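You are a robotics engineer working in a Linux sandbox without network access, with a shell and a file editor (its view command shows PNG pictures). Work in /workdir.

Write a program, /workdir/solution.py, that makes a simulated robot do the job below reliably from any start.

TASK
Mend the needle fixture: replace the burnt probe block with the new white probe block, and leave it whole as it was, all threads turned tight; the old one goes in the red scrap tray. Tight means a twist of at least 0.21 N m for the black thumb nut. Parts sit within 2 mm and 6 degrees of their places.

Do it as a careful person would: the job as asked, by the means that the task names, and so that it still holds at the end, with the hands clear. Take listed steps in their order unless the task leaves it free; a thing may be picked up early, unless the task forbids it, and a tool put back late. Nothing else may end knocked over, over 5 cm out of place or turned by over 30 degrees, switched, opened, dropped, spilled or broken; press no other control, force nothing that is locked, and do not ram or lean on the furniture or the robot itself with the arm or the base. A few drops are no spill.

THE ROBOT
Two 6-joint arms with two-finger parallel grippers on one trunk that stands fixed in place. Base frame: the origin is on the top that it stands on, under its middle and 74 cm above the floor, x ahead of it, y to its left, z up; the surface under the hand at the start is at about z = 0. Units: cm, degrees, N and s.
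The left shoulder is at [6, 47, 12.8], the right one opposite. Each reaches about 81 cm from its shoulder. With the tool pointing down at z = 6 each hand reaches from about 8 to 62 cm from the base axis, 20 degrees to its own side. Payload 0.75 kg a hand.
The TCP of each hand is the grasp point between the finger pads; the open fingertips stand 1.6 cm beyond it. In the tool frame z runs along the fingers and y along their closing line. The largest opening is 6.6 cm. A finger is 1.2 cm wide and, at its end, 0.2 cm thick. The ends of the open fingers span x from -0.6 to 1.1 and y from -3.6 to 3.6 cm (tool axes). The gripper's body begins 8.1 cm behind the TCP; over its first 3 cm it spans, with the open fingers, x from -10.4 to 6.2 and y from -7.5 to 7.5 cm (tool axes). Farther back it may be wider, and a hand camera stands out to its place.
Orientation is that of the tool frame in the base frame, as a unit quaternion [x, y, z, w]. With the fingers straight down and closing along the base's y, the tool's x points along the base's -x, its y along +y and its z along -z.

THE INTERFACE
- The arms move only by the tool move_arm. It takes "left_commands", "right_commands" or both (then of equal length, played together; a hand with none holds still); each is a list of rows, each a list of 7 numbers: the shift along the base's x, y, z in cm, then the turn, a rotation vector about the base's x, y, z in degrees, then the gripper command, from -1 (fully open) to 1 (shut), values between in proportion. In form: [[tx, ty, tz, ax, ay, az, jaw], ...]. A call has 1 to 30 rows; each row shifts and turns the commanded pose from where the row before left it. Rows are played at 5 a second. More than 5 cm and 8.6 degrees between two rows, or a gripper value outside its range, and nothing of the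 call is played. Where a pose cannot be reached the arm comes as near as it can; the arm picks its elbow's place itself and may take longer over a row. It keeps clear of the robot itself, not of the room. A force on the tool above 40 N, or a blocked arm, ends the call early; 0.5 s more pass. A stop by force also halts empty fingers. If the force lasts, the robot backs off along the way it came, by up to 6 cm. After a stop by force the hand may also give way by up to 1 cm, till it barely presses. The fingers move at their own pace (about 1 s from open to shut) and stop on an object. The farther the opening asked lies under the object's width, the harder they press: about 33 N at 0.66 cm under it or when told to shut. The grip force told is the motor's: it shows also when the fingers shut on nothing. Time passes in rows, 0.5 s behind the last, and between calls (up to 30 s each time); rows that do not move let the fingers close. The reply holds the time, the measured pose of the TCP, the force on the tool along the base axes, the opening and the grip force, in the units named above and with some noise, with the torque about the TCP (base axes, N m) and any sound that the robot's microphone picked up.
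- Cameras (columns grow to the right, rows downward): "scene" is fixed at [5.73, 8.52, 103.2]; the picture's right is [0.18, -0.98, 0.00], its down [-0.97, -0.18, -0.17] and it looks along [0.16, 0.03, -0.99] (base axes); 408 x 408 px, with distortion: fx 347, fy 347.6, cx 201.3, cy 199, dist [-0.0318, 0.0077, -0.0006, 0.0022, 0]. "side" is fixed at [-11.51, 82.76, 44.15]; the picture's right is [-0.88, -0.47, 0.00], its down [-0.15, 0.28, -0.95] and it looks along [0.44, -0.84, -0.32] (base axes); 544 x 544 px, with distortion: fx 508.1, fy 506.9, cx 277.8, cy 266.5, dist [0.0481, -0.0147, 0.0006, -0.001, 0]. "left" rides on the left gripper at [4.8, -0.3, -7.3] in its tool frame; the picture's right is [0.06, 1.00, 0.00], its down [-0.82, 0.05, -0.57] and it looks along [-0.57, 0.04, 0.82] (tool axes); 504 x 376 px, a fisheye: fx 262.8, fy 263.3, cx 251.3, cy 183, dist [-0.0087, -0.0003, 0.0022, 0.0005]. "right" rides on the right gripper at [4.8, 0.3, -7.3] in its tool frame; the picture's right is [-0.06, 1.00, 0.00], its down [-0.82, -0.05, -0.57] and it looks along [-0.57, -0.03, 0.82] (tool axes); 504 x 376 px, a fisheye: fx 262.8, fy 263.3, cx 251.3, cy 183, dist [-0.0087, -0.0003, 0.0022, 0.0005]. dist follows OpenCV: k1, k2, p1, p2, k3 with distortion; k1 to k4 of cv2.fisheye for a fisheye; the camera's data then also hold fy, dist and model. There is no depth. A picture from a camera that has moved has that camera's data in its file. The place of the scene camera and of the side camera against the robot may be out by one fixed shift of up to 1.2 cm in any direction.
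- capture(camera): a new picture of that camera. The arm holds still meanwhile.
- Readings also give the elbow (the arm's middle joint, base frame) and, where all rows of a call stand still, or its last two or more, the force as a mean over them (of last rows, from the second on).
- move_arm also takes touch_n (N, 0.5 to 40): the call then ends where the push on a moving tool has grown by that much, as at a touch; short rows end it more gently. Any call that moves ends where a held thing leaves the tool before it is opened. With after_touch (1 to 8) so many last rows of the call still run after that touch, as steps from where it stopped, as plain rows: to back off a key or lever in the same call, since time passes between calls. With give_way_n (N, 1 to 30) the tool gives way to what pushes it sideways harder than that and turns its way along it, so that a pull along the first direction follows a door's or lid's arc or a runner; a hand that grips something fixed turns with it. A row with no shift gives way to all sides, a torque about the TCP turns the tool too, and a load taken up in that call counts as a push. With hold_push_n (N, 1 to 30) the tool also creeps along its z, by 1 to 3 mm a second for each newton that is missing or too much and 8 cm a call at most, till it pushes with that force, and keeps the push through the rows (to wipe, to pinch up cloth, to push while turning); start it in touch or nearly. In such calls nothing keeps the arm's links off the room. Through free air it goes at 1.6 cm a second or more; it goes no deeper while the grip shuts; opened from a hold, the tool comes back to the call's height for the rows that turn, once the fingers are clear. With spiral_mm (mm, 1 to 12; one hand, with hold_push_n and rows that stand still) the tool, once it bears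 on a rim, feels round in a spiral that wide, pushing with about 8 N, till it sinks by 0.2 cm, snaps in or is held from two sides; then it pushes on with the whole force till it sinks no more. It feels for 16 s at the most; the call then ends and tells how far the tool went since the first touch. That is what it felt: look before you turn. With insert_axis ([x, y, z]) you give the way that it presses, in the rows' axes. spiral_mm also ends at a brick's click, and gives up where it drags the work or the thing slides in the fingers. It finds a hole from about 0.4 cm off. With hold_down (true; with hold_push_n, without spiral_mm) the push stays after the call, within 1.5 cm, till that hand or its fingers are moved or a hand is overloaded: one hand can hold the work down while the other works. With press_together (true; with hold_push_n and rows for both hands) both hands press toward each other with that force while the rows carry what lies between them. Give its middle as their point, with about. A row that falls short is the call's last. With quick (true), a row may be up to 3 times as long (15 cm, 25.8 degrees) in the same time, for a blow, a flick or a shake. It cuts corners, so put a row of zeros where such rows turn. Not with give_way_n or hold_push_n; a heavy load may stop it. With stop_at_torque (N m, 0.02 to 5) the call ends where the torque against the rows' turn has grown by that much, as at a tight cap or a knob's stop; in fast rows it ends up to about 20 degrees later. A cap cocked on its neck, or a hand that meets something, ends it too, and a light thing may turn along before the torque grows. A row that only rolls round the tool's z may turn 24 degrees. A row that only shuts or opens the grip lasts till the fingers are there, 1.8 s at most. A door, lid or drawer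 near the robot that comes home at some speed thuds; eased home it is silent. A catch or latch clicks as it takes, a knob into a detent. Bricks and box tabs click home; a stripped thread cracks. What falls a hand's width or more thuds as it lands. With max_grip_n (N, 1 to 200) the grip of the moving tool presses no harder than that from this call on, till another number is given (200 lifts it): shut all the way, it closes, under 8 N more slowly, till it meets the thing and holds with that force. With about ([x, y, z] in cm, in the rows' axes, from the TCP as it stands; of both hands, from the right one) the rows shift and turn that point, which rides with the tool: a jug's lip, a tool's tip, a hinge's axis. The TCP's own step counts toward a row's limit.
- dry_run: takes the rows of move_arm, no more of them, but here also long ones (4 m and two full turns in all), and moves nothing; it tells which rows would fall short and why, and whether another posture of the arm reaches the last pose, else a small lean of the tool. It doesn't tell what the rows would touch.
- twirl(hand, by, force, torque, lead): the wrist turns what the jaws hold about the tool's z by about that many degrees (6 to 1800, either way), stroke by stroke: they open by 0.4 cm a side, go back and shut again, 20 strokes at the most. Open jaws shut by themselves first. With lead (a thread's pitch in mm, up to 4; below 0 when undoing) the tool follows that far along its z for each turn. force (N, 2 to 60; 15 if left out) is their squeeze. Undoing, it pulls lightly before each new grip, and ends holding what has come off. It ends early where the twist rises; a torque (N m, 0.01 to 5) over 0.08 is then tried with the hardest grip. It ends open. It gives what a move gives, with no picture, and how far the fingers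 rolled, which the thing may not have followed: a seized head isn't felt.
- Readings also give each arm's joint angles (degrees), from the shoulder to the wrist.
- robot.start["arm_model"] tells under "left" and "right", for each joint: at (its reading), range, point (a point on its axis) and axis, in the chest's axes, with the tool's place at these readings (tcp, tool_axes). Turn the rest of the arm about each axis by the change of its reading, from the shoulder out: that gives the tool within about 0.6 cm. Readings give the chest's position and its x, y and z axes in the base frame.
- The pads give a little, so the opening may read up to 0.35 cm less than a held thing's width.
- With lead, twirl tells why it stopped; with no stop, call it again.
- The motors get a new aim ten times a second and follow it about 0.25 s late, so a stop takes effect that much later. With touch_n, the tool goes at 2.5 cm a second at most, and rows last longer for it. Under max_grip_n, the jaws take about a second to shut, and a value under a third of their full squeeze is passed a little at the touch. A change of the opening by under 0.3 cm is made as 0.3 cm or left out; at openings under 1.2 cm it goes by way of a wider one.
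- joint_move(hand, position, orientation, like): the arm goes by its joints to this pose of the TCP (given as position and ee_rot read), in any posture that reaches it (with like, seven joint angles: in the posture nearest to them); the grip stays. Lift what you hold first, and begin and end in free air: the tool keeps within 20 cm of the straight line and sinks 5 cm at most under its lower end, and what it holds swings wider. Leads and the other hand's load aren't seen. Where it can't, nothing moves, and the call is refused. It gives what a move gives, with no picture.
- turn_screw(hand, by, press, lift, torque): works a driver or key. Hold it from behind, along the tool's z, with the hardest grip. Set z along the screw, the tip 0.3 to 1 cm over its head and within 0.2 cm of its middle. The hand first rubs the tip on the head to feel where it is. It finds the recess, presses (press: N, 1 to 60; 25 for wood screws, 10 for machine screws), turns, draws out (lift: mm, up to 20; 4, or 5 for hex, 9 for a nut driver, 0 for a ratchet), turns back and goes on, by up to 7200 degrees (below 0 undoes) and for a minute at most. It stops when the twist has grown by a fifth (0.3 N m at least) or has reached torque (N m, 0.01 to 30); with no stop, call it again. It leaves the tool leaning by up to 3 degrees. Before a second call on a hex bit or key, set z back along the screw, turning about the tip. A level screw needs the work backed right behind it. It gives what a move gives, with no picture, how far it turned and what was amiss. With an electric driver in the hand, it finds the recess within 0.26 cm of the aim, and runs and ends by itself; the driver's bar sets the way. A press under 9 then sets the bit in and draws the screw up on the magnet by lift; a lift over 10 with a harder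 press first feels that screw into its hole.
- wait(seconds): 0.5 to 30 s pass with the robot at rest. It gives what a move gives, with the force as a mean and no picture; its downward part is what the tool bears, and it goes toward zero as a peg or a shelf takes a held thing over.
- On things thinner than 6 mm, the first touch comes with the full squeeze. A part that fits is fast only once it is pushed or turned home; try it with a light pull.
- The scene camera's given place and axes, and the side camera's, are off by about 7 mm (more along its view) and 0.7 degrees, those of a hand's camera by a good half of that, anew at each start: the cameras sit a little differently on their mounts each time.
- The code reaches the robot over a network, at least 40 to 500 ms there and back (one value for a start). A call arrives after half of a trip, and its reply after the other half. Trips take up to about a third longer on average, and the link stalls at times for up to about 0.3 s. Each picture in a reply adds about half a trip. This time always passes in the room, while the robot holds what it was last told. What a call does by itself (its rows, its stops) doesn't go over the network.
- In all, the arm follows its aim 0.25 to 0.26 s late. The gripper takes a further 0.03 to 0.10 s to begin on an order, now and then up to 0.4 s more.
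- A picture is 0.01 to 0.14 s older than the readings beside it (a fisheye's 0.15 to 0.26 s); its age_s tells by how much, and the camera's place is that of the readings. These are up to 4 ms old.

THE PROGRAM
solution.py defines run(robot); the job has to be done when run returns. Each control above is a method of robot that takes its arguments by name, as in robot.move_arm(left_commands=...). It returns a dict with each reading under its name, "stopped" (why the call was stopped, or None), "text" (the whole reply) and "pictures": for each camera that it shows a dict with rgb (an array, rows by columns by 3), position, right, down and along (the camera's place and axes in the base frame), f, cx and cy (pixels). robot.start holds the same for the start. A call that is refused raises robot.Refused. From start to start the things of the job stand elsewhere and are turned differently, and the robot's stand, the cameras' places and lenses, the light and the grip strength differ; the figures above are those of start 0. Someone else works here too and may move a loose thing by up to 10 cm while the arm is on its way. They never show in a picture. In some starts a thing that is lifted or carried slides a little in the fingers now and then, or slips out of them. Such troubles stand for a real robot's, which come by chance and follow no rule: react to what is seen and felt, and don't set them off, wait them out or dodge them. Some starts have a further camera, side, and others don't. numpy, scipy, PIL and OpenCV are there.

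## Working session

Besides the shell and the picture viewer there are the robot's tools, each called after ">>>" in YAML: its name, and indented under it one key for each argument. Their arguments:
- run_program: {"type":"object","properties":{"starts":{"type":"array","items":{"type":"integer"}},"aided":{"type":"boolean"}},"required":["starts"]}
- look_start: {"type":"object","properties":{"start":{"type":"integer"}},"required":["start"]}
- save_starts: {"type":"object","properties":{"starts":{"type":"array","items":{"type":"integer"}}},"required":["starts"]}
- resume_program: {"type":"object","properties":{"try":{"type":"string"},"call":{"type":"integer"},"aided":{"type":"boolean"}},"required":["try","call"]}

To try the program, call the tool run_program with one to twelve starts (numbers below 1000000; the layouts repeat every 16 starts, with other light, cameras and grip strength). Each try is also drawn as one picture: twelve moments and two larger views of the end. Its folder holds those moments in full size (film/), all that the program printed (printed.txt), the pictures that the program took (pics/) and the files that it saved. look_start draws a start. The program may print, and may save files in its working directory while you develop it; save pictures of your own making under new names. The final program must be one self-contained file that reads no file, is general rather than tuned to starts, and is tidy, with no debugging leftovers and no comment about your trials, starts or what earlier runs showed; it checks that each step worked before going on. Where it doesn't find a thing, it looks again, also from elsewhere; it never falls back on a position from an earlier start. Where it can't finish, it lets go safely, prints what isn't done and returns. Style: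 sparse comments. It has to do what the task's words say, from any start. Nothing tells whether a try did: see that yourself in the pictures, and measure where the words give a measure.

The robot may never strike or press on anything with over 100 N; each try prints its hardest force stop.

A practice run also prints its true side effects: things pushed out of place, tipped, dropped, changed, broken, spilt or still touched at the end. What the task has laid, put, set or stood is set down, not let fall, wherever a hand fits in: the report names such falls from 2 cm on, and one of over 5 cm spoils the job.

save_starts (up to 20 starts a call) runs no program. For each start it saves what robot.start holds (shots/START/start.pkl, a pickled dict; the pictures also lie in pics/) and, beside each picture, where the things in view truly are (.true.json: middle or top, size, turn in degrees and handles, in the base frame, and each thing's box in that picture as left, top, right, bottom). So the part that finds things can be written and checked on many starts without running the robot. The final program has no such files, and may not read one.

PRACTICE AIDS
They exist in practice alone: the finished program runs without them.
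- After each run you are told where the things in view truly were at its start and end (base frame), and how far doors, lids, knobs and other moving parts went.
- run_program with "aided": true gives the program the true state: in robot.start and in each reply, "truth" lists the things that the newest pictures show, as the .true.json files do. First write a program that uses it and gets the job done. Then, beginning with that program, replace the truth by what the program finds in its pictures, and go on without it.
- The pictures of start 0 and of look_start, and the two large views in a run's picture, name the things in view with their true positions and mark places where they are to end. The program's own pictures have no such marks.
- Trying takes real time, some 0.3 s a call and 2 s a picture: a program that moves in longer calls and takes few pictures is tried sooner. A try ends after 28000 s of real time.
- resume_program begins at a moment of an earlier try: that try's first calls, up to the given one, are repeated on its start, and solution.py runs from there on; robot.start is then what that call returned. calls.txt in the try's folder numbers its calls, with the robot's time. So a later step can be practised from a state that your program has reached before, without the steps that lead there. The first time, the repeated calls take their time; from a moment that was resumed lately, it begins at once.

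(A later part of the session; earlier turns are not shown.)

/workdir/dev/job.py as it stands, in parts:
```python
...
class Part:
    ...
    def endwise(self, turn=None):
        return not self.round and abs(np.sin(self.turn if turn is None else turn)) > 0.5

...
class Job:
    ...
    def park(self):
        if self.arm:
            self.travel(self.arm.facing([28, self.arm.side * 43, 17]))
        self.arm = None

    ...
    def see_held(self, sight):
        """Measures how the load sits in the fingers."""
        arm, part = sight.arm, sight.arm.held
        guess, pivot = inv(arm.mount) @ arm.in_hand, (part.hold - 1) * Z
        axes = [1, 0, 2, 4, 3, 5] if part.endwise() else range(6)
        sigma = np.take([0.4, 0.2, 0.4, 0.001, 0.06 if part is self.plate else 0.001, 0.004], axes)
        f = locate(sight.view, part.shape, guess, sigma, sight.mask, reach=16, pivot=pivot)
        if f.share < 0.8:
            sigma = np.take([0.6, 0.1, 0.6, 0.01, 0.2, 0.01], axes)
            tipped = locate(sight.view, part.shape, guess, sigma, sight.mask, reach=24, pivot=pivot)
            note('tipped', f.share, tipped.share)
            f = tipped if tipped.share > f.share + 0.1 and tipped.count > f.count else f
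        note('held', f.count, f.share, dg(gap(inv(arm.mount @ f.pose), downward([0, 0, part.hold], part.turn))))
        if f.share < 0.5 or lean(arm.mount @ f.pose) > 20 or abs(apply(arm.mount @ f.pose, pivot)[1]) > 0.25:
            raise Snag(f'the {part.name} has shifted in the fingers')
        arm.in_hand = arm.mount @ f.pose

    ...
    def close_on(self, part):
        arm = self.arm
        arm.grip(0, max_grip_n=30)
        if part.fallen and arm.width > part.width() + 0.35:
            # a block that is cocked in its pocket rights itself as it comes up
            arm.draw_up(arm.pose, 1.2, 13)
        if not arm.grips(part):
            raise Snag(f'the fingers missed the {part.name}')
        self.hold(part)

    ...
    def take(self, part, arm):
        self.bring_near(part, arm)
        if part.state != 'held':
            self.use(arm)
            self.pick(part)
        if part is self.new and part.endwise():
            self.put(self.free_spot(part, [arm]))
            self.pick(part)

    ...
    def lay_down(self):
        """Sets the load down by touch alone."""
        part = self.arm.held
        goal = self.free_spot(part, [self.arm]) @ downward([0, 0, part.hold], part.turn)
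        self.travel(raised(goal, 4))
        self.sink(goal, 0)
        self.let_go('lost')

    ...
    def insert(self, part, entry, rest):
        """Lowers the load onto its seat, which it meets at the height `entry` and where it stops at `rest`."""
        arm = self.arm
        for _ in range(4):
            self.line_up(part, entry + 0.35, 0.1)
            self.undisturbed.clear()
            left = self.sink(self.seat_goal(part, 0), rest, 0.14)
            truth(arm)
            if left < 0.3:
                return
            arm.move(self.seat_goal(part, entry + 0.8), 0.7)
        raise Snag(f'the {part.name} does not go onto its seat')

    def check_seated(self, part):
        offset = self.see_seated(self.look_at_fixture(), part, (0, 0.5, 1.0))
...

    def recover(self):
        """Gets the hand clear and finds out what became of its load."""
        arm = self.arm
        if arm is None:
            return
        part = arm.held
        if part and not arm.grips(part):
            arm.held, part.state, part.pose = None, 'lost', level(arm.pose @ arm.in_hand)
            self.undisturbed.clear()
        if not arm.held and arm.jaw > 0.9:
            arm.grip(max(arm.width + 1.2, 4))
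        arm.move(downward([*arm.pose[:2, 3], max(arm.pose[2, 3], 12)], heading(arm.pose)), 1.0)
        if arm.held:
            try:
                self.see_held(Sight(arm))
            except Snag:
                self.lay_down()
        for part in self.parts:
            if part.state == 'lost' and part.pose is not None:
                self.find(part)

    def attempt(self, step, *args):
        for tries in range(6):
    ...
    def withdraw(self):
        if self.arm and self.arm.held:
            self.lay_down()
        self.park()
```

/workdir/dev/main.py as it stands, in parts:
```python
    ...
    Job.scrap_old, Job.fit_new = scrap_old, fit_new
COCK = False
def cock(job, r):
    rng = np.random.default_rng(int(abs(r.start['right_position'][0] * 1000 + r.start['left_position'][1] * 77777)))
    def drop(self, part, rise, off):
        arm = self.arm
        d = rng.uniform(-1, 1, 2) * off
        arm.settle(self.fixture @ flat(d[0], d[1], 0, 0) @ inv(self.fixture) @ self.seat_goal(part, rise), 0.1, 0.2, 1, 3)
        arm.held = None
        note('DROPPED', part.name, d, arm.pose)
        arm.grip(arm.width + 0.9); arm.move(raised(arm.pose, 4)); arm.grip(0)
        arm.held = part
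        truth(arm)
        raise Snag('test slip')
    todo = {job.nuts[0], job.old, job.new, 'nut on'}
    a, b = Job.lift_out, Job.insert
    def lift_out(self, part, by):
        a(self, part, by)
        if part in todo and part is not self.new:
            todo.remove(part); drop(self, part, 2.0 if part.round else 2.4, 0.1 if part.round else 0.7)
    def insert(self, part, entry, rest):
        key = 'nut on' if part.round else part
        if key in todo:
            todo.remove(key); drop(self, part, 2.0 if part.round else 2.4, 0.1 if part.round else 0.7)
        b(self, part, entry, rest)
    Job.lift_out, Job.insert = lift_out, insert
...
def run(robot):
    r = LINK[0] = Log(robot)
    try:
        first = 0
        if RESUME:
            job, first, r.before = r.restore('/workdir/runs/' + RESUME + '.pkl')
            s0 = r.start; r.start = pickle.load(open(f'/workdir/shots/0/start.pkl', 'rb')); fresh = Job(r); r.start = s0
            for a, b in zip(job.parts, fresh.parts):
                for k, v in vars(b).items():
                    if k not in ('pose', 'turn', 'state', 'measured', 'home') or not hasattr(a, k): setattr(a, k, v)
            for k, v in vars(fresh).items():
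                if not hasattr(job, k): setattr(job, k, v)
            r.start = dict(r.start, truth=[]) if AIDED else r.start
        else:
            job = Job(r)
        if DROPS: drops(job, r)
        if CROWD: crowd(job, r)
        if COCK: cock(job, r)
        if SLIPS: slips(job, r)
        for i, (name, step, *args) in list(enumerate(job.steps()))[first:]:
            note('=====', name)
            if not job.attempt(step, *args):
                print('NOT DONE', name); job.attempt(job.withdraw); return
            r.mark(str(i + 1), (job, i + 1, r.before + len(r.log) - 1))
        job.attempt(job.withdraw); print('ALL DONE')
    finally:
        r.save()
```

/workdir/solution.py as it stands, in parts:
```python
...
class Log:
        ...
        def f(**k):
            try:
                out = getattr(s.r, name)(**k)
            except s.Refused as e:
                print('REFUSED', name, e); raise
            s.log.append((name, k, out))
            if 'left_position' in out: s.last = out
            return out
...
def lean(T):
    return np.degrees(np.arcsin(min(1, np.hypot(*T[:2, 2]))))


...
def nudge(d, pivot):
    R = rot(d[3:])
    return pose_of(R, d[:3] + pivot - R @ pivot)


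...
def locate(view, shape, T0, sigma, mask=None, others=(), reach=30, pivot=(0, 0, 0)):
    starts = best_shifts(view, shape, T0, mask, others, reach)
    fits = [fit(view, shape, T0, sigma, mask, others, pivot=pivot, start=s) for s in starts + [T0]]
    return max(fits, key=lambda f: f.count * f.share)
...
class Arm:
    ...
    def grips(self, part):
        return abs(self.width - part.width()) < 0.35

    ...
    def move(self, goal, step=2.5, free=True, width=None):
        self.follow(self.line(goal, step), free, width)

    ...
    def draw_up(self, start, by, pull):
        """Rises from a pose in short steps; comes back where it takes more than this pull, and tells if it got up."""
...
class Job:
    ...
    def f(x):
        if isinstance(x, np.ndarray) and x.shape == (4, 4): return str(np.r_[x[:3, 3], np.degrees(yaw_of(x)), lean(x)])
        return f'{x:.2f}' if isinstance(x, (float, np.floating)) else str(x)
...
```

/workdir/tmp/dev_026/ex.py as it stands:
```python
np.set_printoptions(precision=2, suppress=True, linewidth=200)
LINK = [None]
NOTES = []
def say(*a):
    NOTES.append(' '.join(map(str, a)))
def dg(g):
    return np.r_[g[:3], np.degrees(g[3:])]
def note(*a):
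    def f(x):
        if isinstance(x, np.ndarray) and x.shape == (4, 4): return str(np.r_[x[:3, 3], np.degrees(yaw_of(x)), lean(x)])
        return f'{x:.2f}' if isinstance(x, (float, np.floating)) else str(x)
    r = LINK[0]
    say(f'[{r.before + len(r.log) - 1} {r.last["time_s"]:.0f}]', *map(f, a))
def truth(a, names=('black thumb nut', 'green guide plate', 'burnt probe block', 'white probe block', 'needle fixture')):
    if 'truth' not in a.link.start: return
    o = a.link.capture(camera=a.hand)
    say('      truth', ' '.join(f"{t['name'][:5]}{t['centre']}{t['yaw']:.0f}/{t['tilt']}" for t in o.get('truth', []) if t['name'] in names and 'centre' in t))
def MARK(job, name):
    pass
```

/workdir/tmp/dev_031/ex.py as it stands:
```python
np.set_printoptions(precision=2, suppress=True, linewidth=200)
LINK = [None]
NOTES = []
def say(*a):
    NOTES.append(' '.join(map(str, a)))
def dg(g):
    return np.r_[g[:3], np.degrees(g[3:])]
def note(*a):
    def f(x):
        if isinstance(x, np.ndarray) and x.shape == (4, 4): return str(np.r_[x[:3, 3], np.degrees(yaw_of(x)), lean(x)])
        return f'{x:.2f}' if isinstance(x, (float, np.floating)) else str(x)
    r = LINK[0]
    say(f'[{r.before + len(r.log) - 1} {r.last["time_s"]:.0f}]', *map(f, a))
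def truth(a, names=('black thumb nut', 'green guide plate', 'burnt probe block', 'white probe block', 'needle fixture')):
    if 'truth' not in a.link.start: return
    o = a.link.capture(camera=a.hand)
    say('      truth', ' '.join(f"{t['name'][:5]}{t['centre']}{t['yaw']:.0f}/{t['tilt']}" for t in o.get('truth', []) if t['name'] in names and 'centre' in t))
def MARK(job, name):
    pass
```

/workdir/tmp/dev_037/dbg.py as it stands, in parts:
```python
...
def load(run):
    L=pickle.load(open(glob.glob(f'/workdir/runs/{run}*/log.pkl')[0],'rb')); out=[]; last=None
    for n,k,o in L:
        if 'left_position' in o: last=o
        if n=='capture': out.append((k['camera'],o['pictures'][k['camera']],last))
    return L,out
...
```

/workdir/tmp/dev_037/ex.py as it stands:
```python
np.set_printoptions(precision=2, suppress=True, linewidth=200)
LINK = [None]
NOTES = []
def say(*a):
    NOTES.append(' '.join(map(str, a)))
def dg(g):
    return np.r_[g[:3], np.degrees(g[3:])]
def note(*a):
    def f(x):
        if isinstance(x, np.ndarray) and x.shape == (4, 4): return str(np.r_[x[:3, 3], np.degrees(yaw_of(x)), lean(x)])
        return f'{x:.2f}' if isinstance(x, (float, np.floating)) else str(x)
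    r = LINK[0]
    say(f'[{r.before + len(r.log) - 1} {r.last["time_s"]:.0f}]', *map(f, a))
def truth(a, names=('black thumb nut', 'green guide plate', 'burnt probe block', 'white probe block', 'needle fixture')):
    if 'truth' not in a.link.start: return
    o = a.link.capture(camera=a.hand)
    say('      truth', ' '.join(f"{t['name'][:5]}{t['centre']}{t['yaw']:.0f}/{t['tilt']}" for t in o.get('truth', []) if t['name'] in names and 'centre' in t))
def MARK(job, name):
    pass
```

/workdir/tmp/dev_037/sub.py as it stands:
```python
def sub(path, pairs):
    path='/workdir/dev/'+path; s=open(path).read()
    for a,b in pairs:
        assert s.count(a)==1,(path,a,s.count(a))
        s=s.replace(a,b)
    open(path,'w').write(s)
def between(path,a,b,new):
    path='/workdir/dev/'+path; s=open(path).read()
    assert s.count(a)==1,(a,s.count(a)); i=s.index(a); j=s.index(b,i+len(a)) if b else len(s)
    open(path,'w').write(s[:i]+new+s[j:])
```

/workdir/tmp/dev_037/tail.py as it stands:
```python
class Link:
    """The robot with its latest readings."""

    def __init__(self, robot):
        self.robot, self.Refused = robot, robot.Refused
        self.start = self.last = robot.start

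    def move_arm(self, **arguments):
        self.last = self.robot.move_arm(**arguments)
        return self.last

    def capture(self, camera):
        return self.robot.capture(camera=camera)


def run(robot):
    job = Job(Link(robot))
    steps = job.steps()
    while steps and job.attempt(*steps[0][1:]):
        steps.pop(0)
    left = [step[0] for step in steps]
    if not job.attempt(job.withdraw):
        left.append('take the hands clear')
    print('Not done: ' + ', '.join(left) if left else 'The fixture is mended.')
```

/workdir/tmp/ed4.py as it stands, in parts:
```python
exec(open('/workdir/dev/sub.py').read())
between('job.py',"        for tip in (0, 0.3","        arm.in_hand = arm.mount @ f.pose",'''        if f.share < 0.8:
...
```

View /workdir/tmp/a.png

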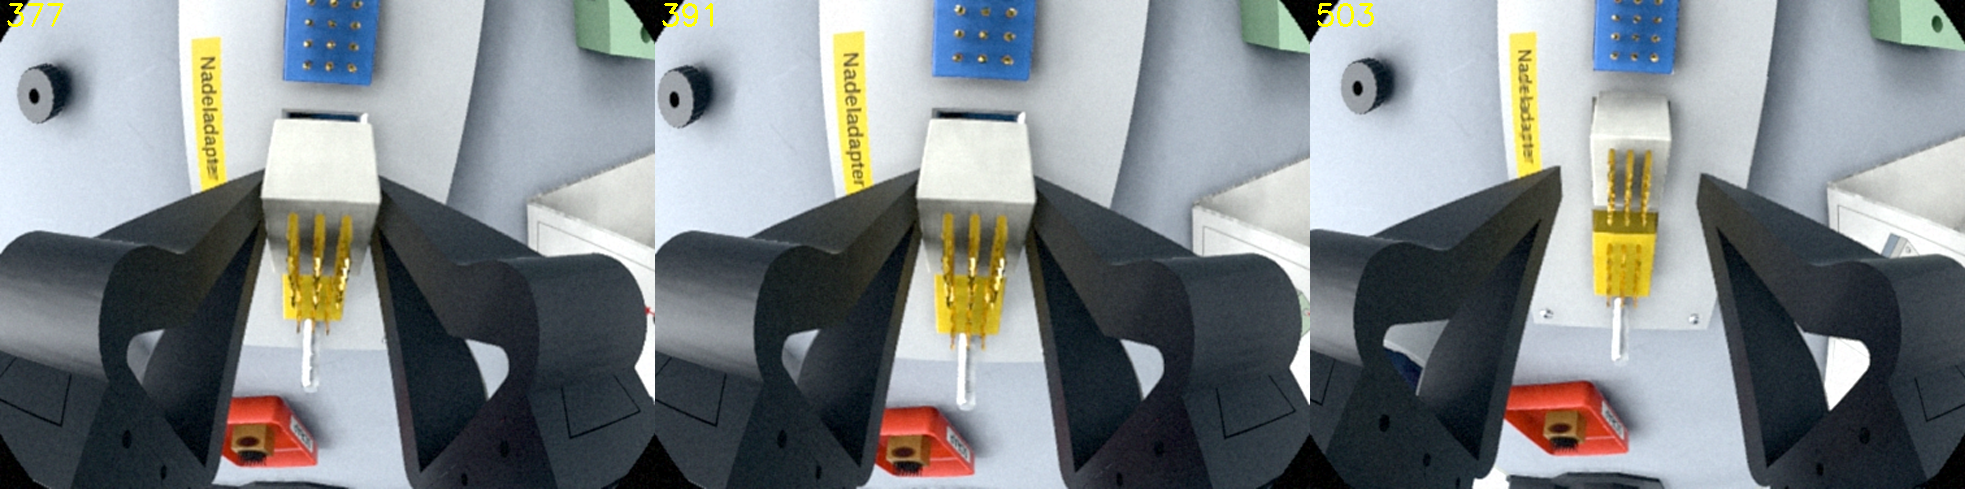

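```bash
cd /workdir/dev && python3 - <<'E'
exec(open('/workdir/dev/sub.py').read())
sub('job.py',[
("""            tipped = locate(sight.view, part.shape, guess, sigma, sight.mask, reach=24, pivot=pivot)
""","""            slants = [np.take([0, 0, 0, 0, a, 0], axes) for a in (0, 0.3, -0.3)]
            fits = [locate(sight.view, part.shape, guess @ nudge(d, pivot), sigma, sight.mask, reach=24, pivot=pivot)
                    for d in slants]
            tipped = max(fits, key=lambda f: f.count * f.share)
"""),
("""            # a block that is cocked in its pocket rights itself as it comes up
            arm.draw_up(arm.pose, 1.2, 13)
""","""            # a block that is cocked in its pocket rights itself as it comes up
            start = arm.pose
            if arm.draw_up(start, 1.2, 13) and not arm.grips(part):
                arm.move(start, 0.45, False)
"""),
("""        if part is self.new and part.endwise():
""","""        if part is self.new and (part.endwise() or lean(arm.in_hand) > 10):
"""),
("""    def recover(self):
        \"\"\"Gets the hand clear and finds out what became of its load.\"\"\"
""","""    def come_clear(self):
        \"\"\"Raises the hand from the work and makes sure of its load.\"\"\"
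"""),
("""                self.lay_down()
        for part in self.parts:
""","""                self.lay_down()

    def recover(self):
        self.come_clear()
        for part in self.parts:
"""),
("""        if self.arm and self.arm.held:
            self.lay_down()
        self.park()
""","""        for _ in range(4):
            try:
                self.come_clear()
                if self.arm and self.arm.held:
                    self.lay_down()
                self.park()
                return True
            except (Snag, Stuck, self.link.Refused) as snag:
                print(snag)
        return False
"""),
])
sub('tail.py',[("job.attempt(job.withdraw)","job.withdraw()")])
s=open('main.py').read().replace("job.attempt(job.withdraw)","job.withdraw()"); open('main.py','w').write(s)
E
grep -n "def lay_down" -A10 job.py; cd /workdir && ./mk.sh && sed -i "s/^COCK = False/COCK = True/; s/todo = {job.nuts\[0\], job.old, job.new, 'nut on'}/todo = {job.old, job.new}/; s/0.1 if part.round else 0.7/0.55/" solution.py
```

```text
606:    def lay_down(self):
607-        """Sets the load down by touch alone."""
608-        part = self.arm.held
609-        goal = self.free_spot(part, [self.arm]) @ downward([0, 0, part.hold], part.turn)
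610-        self.travel(raised(goal, 4))
611-        self.sink(goal, 0)
612-        self.let_go('lost')
613-
614-    # The steps of the job
615-
616-    def over_seat(self, part, rise, roll=None):
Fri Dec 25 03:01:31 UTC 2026
```

>>> run_program:
  starts: [182,186,187,189,190,191]
  aided: true

```text
start 182: the program ran to its end; ended at 919 s after 566 calls; force stops 0; side effects: none; picture: runs/043_start182/film.png
truly, at the start (base frame, cm): needle fixture middle [22.2, 13.4, 3.5], turned -104.0 degrees; blue probe block middle [23.0, 18.3, 3.9], turned -104.0 degrees; white probe block middle [26.6, -12.3, 2.1], turned 66.0 degrees; yellow probe block middle [20.6, 8.6, 3.9], turned -104.0 degrees; green guide plate middle [21.8, 13.5, 4.3], turned -104.0 degrees; black thumb nut middle [23.9, 22.0, 6.4], turned -104.0 degrees; black thumb nut middle [19.8, 4.9, 6.4], turned -104.0 degrees; burnt probe block middle [21.8, 13.5, 3.9], turned -104.0 degrees; red scrap tray top [10.0, -13.9, 0.4], turned 94.0 degrees; fixture leaflet middle [46.1, -9.8, 13.3], turned -78.0 degrees; red scrap tray middle [10.0, -13.9, 1.4], turned 94.0 degrees
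truly, at the end (base frame, cm): needle fixture middle [21.8, 13.6, 3.5], turned -102.0 degrees; blue probe block middle [22.5, 18.6, 3.9], turned -102.0 degrees; white probe block middle [21.5, 13.6, 3.9], turned 78.0 degrees; yellow probe block middle [20.4, 8.8, 3.9], turned -102.0 degrees; green guide plate middle [21.4, 13.7, 4.3], turned -102.0 degrees; black thumb nut middle [23.3, 22.3, 6.4], turned 103.0 degrees; black thumb nut middle [19.7, 5.1, 6.4], turned -160.0 degrees; burnt probe block middle [9.8, -14.1, 2.5], turned -176.0 degrees; red scrap tray top [10.0, -13.9, 0.4], turned 94.0 degrees; needle bin middle [58.5, 47.0, 3.0], turned -90.0 degrees; fixture leaflet middle [46.1, -9.8, 13.3], turned -78.0 degrees; red scrap tray middle [10.0, -13.9, 1.4], turned 94.0 degrees
test slip
the burnt block has shifted in the fingers
test slip
nut tightened to 0.38 N m as read
nut tightened to 0.40 N m as read
ALL DONE

start 186: the program ran to its end; ended at 902 s after 569 calls; force stops 0; side effects: none; picture: runs/043_start186/film.png
truly, at the start (base frame, cm): needle fixture middle [35.7, 10.3, 3.5], turned -92.0 degrees; blue probe block middle [35.6, 15.3, 3.9], turned -92.0 degrees; white probe block middle [11.8, -27.7, 2.1], turned -170.0 degrees; yellow probe block middle [35.2, 5.3, 3.9], turned -92.0 degrees; green guide plate middle [35.4, 10.3, 4.3], turned -92.0 degrees; black thumb nut middle [35.8, 19.1, 6.4], turned -92.0 degrees; black thumb nut middle [35.0, 1.5, 6.4], turned -92.0 degrees; burnt probe block middle [35.4, 10.3, 3.9], turned -92.0 degrees; red scrap tray top [26.7, -16.2, 0.4], turned -9.0 degrees; red scrap tray middle [26.7, -16.2, 1.4], turned -9.0 degrees; fixture leaflet middle [55.0,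 4.6, 13.3], turned -85.0 degrees
truly, at the end (base frame, cm): needle fixture middle [35.5, 10.2, 3.5], turned -91.0 degrees; blue probe block middle [35.3, 15.3, 3.9], turned -91.0 degrees; white probe block middle [35.2, 10.3, 3.9], turned 89.0 degrees; yellow probe block middle [35.1, 5.3, 3.9], turned -91.0 degrees; green guide plate middle [35.3, 10.2, 4.3], turned -91.0 degrees; black thumb nut middle [35.4, 19.1, 6.4], turned 82.0 degrees; black thumb nut middle [35.0, 1.5, 6.4], turned -96.0 degrees; burnt probe block middle [26.7, -16.1, 2.5], turned -99.0 degrees; red scrap tray top [26.7, -16.2, 0.4], turned -9.0 degrees; red scrap tray middle [26.7, -16.2, 1.4], turned -9.0 degrees; needle bin middle [63.5, 47.0, 3.0], turned -90.0 degrees
test slip
the burnt block has shifted in the fingers
test slip
nut tightened to 0.38 N m as read
nut tightened to 0.38 N m as read
ALL DONE

start 187: the program ran to its end; ended at 636 s after 391 calls; force stops 0; side effects: none; picture: runs/043_start187/film.png
truly, at the start (base frame, cm): needle fixture middle [33.7, 22.3, 3.5], turned -120.0 degrees; blue probe block middle [35.9, 26.8, 3.9], turned -120.0 degrees; white probe block middle [23.5, -8.8, 2.1], turned -4.0 degrees; yellow probe block middle [30.9, 18.2, 3.9], turned -120.0 degrees; green guide plate middle [33.4, 22.5, 4.3], turned -120.0 degrees; black thumb nut middle [37.9, 30.1, 6.4], turned -120.0 degrees; black thumb nut middle [29.0, 14.9, 6.4], turned -120.0 degrees; burnt probe block middle [33.4, 22.5, 3.9], turned -120.0 degrees; red scrap tray top [31.3, 1.0, 0.4], turned -10.0 degrees; red scrap tray middle [31.3, 1.0, 1.4], turned -10.0 degrees; fixture leaflet middle [59.5, 3.6, 13.3], turned -84.0 degrees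; needle bin middle [63.5, 57.0, 3.0], turned -90.0 degrees
truly, at the end (base frame, cm): needle fixture middle [33.7, 22.3, 3.5], turned -120.0 degrees; blue probe block middle [36.0, 26.8, 3.9], turned -120.0 degrees; white probe block middle [33.7, 21.8, 4.6], turned 60.0 degrees; yellow probe block middle [30.9, 18.2, 3.9], turned -120.0 degrees; green guide plate middle [5.5, 19.2, 1.3], turned -106.0 degrees; black thumb nut middle [17.4, 22.1, 0.8], turned -65.0 degrees; black thumb nut middle [13.3, 13.1, 0.8], turned -47.0 degrees; burnt probe block middle [31.1, 0.3, 2.5], turned -95.0 degrees; red scrap tray top [31.3, 1.0, 0.4], turned -10.0 degrees; needle bin middle [63.5, 57.0, 3.0], turned -90.0 degrees
test slip
test slip
the fingers missed the white block
the fingers missed the white block
the fingers missed the white block
the fingers missed the white block
the fingers missed the white block
NOT DONE fit the white block

start 189: the program ran to its end; ended at 977 s after 595 calls; force stops 0; side effects: none; picture: runs/043_start189/film.png
truly, at the start (base frame, cm): needle fixture middle [28.4, 8.3, 3.5], turned -135.0 degrees; blue probe block middle [31.7, 12.1, 3.9], turned -135.0 degrees; white probe block middle [17.3, -24.1, 2.1], turned -89.0 degrees; yellow probe block middle [24.5, 5.1, 3.9], turned -135.0 degrees; green guide plate middle [28.1, 8.6, 4.3], turned -135.0 degrees; black thumb nut middle [34.4, 14.8, 6.4], turned -135.0 degrees; black thumb nut middle [21.8, 2.4, 6.4], turned -135.0 degrees; burnt probe block middle [28.1, 8.6, 3.9], turned -135.0 degrees; red scrap tray top [34.5, -15.7, 0.4], turned 95.0 degrees; red scrap tray middle [34.5, -15.7, 1.4], turned 95.0 degrees; fixture leaflet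 middle [53.7, -0.3, 13.3], turned -93.0 degrees; needle bin middle [58.5, 47.0, 3.0], turned -90.0 degrees
truly, at the end (base frame, cm): needle fixture middle [28.2, 8.4, 3.5], turned -135.0 degrees; blue probe block middle [31.5, 12.2, 3.9], turned -135.0 degrees; white probe block middle [28.0, 8.7, 3.9], turned -136.0 degrees; yellow probe block middle [24.4, 5.2, 3.9], turned -135.0 degrees; green guide plate middle [27.9, 8.7, 4.3], turned -136.0 degrees; black thumb nut middle [34.2, 14.8, 6.4], turned 95.0 degrees; black thumb nut middle [21.7, 2.5, 6.4], turned -150.0 degrees; burnt probe block middle [34.5, -15.9, 2.5], turned 96.0 degrees; red scrap tray top [34.5, -15.7, 0.4], turned 95.0 degrees; red scrap tray middle [34.5, -15.7, 1.4], turned 95.0 degrees; needle bin middle [58.5, 47.0, 3.0], turned -90.0 degrees
test slip
the burnt block has shifted in the fingers
test slip
nut tightened to 0.40 N m as read
nut tightened to 0.38 N m as read
ALL DONE

start 190: the program ran to its end; ended at 884 s after 585 calls; force stops 0; side effects: none; picture: runs/043_start190/film.png
truly, at the start (base frame, cm): needle fixture middle [28.9, 15.3, 3.5], turned -131.0 degrees; blue probe block middle [31.9, 19.3, 3.9], turned -131.0 degrees; white probe block middle [26.5, -18.7, 2.1], turned -132.0 degrees; yellow probe block middle [25.4, 11.7, 3.9], turned -131.0 degrees; green guide plate middle [28.7, 15.5, 4.3], turned -131.0 degrees; black thumb nut middle [34.4, 22.2, 6.4], turned -131.0 degrees; black thumb nut middle [22.9, 8.8, 6.4], turned -131.0 degrees; burnt probe block middle [28.7, 15.5, 3.9], turned -131.0 degrees; red scrap tray top [10.3, -16.3, 0.4], turned 69.0 degrees; fixture leaflet middle [53.6, 4.3, 13.3], turned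 -84.0 degrees; red scrap tray middle [10.3, -16.3, 1.4], turned 69.0 degrees
truly, at the end (base frame, cm): needle fixture middle [28.6, 15.7, 3.5], turned -128.0 degrees; blue probe block middle [31.4, 19.8, 3.9], turned -128.0 degrees; white probe block middle [28.3, 15.9, 3.9], turned -128.0 degrees; yellow probe block middle [25.2, 11.9, 3.9], turned -128.0 degrees; green guide plate middle [28.2, 15.8, 4.3], turned -128.0 degrees; black thumb nut middle [33.7, 22.8, 6.4], turned 76.0 degrees; black thumb nut middle [22.9, 8.9, 6.4], turned -167.0 degrees; burnt probe block middle [10.4, -16.5, 2.5], turned -111.0 degrees; red scrap tray top [10.4, -16.2, 0.4], turned 69.0 degrees; red scrap tray middle [10.4, -16.2, 1.4], turned 69.0 degrees; needle bin middle [58.5, 57.0, 3.0], turned -90.0 degrees
test slip
the burnt block has shifted in the fingers
test slip
the white block has shifted in the fingers
nut tightened to 0.47 N m as read
nut tightened to 0.40 N m as read
ALL DONE

start 191: the program ran to its end; ended at 1144 s after 596 calls; force stops 0; side effects: none; picture: runs/043_start191/film.png
truly, at the start (base frame, cm): needle fixture middle [34.4, -3.1, 3.5], turned -94.0 degrees; blue probe block middle [34.3, 2.0, 3.9], turned -94.0 degrees; white probe block middle [4.7, -11.4, 2.1], turned -160.0 degrees; yellow probe block middle [33.7, -8.0, 3.9], turned -94.0 degrees; green guide plate middle [34.0, -3.0, 4.3], turned -94.0 degrees; black thumb nut middle [34.6, 5.8, 6.4], turned -94.0 degrees; black thumb nut middle [33.5, -11.8, 6.4], turned -94.0 degrees; burnt probe block middle [34.0, -3.0, 3.9], turned -94.0 degrees; red scrap tray top [17.8, -6.1, 0.4], turned -121.0 degrees; fixture leaflet middle [60.7, -2.9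, 13.3], turned -89.0 degrees; red scrap tray middle [17.8, -6.1, 1.4], turned -121.0 degrees
truly, at the end (base frame, cm): needle fixture middle [34.1, -3.1, 3.5], turned -95.0 degrees; blue probe block middle [34.2, 1.9, 3.9], turned -95.0 degrees; white probe block middle [33.8, -3.1, 3.9], turned -95.0 degrees; yellow probe block middle [33.4, -8.1, 3.9], turned -95.0 degrees; green guide plate middle [33.7, -3.1, 4.3], turned -95.0 degrees; black thumb nut middle [34.5, 5.7, 6.4], turned 37.0 degrees; black thumb nut middle [33.1, -11.9, 6.4], turned 27.0 degrees; burnt probe block middle [17.4, -6.7, 2.5], turned -121.0 degrees; red scrap tray top [17.9, -6.1, 0.4], turned -121.0 degrees; needle bin middle [63.5, 42.0, 3.0], turned -90.0 degrees; red scrap tray middle [17.9, -6.1, 1.4], turned -121.0 degrees
test slip
the burnt block has shifted in the fingers
test slip
the white block does not go onto its seat
nut tightened to 0.40 N m as read
nut tightened to 0.39 N m as read
ALL DONE
```

```bash
cd /workdir && awk '/===== fit the white/,/MARK 7/' runs/043_start187/notes.txt | grep -v "learn\|] see " | awk '/DROPPED/,0' | sed 's/green.*//; s/needl[^w]*//' | cut -c1-140 | head -24; python3 tmp/scan.py 043 | cut -c1-170;  awk '/===== fit the white/,/MARK 7/' runs/043_start191/notes.txt | grep "truth\|SNAG\|held\|DROP" | awk '/DROPPED/,0' | sed 's/green.*//; s/needl[^w]*//' | cut -c1-140 | head -40
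```

```text
[274 482] DROPPED white block [-0.39 -0.28] [32.88 23.3   7.51 60.8   1.11]
      truth white[33.9, 21.7, 4.6]46/38 
[278 487] SNAG test slip
      truth white[33.9, 21.7, 4.6]46/38 
[286 496] seated 75 0.65 [ 0.07 -0.03  0.49  0.17 -0.07  0.03]
[291 502] seated 73 0.63 [ 0.15 -0.01 -0.    0.56 -0.29  0.78]
[301 516] lift [-0.08  0.04  0.62  0.09  0.08  0.07] [ 1.3 -0.4 -4. ]
[302 517] lift [-0.03  0.01  1.22  0.07  0.09  0.04] [ 0.9 -0.9 -3.6]
[303 519] SNAG the fingers missed the white block
      truth white[33.4, 21.9, 4.7]60/34 
[311 528] seated 71 0.61 [-0.07 -0.03  1.2  -0.21  0.02  0.25]
[321 542] lift [-0.04  0.06  0.57 -0.01  0.01  0.07] [ 0.6 -0.4 -4.2]
[322 543] lift [ 0.07 -0.05  1.2  -0.12 -0.04  0.2 ] [ 0.4 -1.1 -2.8]
[323 544] SNAG the fingers missed the white block
      truth white[33.4, 22.0, 4.8]59/34 
[331 554] seated 82 0.71 [-0.02 -0.18  0.96  0.27  0.14  0.26]
[342 569] lift [ 0.03 -0.03  0.59 -0.04 -0.15 -0.02] [ 1.1 -0.9 -2.2]
[343 570] lift [-0.04  0.01  1.14 -0.03  0.02 -0.05] [ 0.  -0.2 -3.2]
[344 572] SNAG the fingers missed the white block
      truth white[33.6, 21.9, 4.8]60/32 
[352 581] seated 83 0.73 [-0.13 -0.06  0.92 -0.46 -0.07  0.49]
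[365 599] lift [ 0.02  0.01  0.53  0.08  0.07 -0.03] [ 0.   1.4 -3.3]
[366 600] lift [ 0.01  0.01  1.15  0.14 -0.01  0.05] [-0.3 -0.8 -4.2]
[367 602] SNAG the fingers missed the white block
043_start182 fz (np.float64(18.4), 415) put the p side (9.4, 6) find the  tilt (0, 566) {'nee': (0.4, 2), 'red': (0.0, 0)} [] ['test slip', 'the burnt block has shifted i
043_start186 fz (np.float64(23.0), 249) scrap the side (9.9, 311) fit the w tilt (0, 569) {'nee': (0.2, 1), 'red': (0.0, 0)} [] ['test slip', 'the burnt block has shifted
043_start187 fz (np.float64(12.5), 98) undo a nu side (10.4, 4) find the  tilt (0, 391) {'nee': (0.0, 0), 'red': (0.0, 0)} [] ['test slip', 'test slip', 'the fingers miss
043_start189 fz (np.float64(24.0), 196) lift the  side (11.1, 284) scrap the tilt (0, 595) {'nee': (0.2, 0), 'red': (0.0, 0)} [] ['test slip', 'the burnt block has shifte
043_start190 fz (np.float64(30.2), 373) fit the w side (9.0, 319) fit the w tilt (0, 585) {'nee': (0.5, 3), 'red': (0.1, 0)} [] ['test slip', 'the burnt block has shifted
043_start191 fz (np.float64(18.6), 326) fit the w side (12.7, 337) fit the w tilt (0, 596) {'nee': (0.3, -1), 'red': (0.1, 0)} [] ['test slip', 'the burnt block has shift
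[260 508] DROPPED white block [0.46 0.32] [ 34.02  -3.71   7.69 -91.53   1.94]
      truth white[33.8, -2.9, 4.8]-87/18 
[264 513] SNAG test slip
      truth white[33.8, -2.9, 4.8]-87/18 
[290 551] held 48 0.67 [ 0.11 -0.05 -0.21  0.   -0.   -0.01]
[292 554] held 59 0.85 [ 0.56 -0.04 -0.77 -0.11 18.25 -0.03]
[295 559] held 64 0.94 [ 0.56 -0.03 -0.76 -0.12 18.25 -0.  ]
[297 561] held 59 0.91 [ 0.54 -0.03 -0.79 -0.12 18.25  0.03]
      truth white[33.9, -3.1, 4.7]-94/3 
[308 585] held 56 0.83 [ 0.29 -0.06 -1.05 -0.13 18.26  0.08]
[310 587] held 41 0.70 [ 0.28  0.   -1.19 -0.13 18.26  0.08]
[314 593] held 59 0.91 [ 0.28  0.01 -1.14 -0.11 16.49  0.09]
      truth white[33.9, -3.0, 4.7]-94/1 
[324 615] held 60 0.92 [ 0.27  0.   -1.15 -0.11 16.49  0.08]
      truth white[34.0, -3.0, 4.7]-93/1 
[335 639] held 61 0.94 [ 0.28  0.   -1.14 -0.11 16.49  0.07]
      truth white[34.0, -3.0, 4.7]-93/1 
[342 658] SNAG the white block does not go onto its seat
      truth white[34.1, -2.9, 5.9]-93/1 
[345 661] held 54 0.79 [ 0.39 -0.06 -0.96 -0.11 16.49  0.04]
[347 666] held 60 0.97 [ 0.32  0.02 -1.08 -0.12 16.49  0.12]
[368 700] held 64 0.89 [ 0.1   0.01 -0.02  0.    0.   -0.  ]
[370 705] held 69 0.92 [ 0.07  0.01 -0.07  0.01  0.    0.02]
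[374 711] held 70 0.91 [ 0.08 -0.   -0.06  0.01  0.01  0.06]
[378 716] held 71 0.90 [ 0.1   0.   -0.03  0.01  0.    0.1 ]
[381 720] held 74 0.95 [ 0.1  -0.    0.02  0.01  0.01  0.12]
      truth white[34.0, -3.0, 3.8]-93/0 
```

```bash
cd /workdir && cat mk.sh && cat final.py && wc -l dev/*.py && ls runs | tail -20
```

```text
#!/bin/bash
cd /workdir; (echo "import cv2"; cat dev/base.py dev/kin.py dev/vis.py dev/parts.py dev/find.py dev/arm.py dev/job.py dev/ex.py dev/main.py) > solution.py
[ -n "$1" ] && sed -i "s|^RESUME = None|RESUME = '$1'|" solution.py
python3 -c "import solution" ; date
import re
parts=[open(f'/workdir/dev/{f}.py').read().strip('\n') for f in ('head','kin','vis','parts','find','arm','job','tail')]
s='\n\n\n'.join(parts)+'\n'
s=re.sub(r'^ +(note|truth)\(.*\n','',s,flags=re.M)
open('/workdir/solution.py','w').write(s)
compile(s,'solution.py','exec')
assert not re.search(r'\b(note|say|dg|MARK|truth)\(',s.replace('the truth',''))
for i,l in enumerate(s.split('\n'),1):
    if len(l)>120: print(i,len(l),l)
print(len(s.split('\n')),'lines')
    17 dev/an1.py
   258 dev/arm.py
    32 dev/base.py
    57 dev/dbg.py
    27 dev/dims2.py
    29 dev/e1.py
    61 dev/e10.py
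    58 dev/e2.py
    41 dev/e3.py
    28 dev/e4.py
    48 dev/e5.py
    24 dev/e6.py
    31 dev/e7.py
    28 dev/e8.py
    64 dev/e9.py
    19 dev/ex.py
   129 dev/find.py
    25 dev/fing.py
    71 dev/fing2.py
    44 dev/fixba.py
    10 dev/head.py
   966 dev/job.py
   110 dev/kin.py
   130 dev/main.py
    11 dev/off.py
   103 dev/parts.py
    31 dev/replay.py
    26 dev/rp.py
    10 dev/sub.py
    21 dev/t.py
    24 dev/tail.py
   234 dev/vis.py
  2767 total
039_start172
039_start176
039_start177
039_start178
039_start179
039_start180
040_start179
041_start179
042_start181
042_start182
042_start183
042_start184
042_start185
042_start188
043_start182
043_start186
043_start187
043_start189
043_start190
043_start191
```

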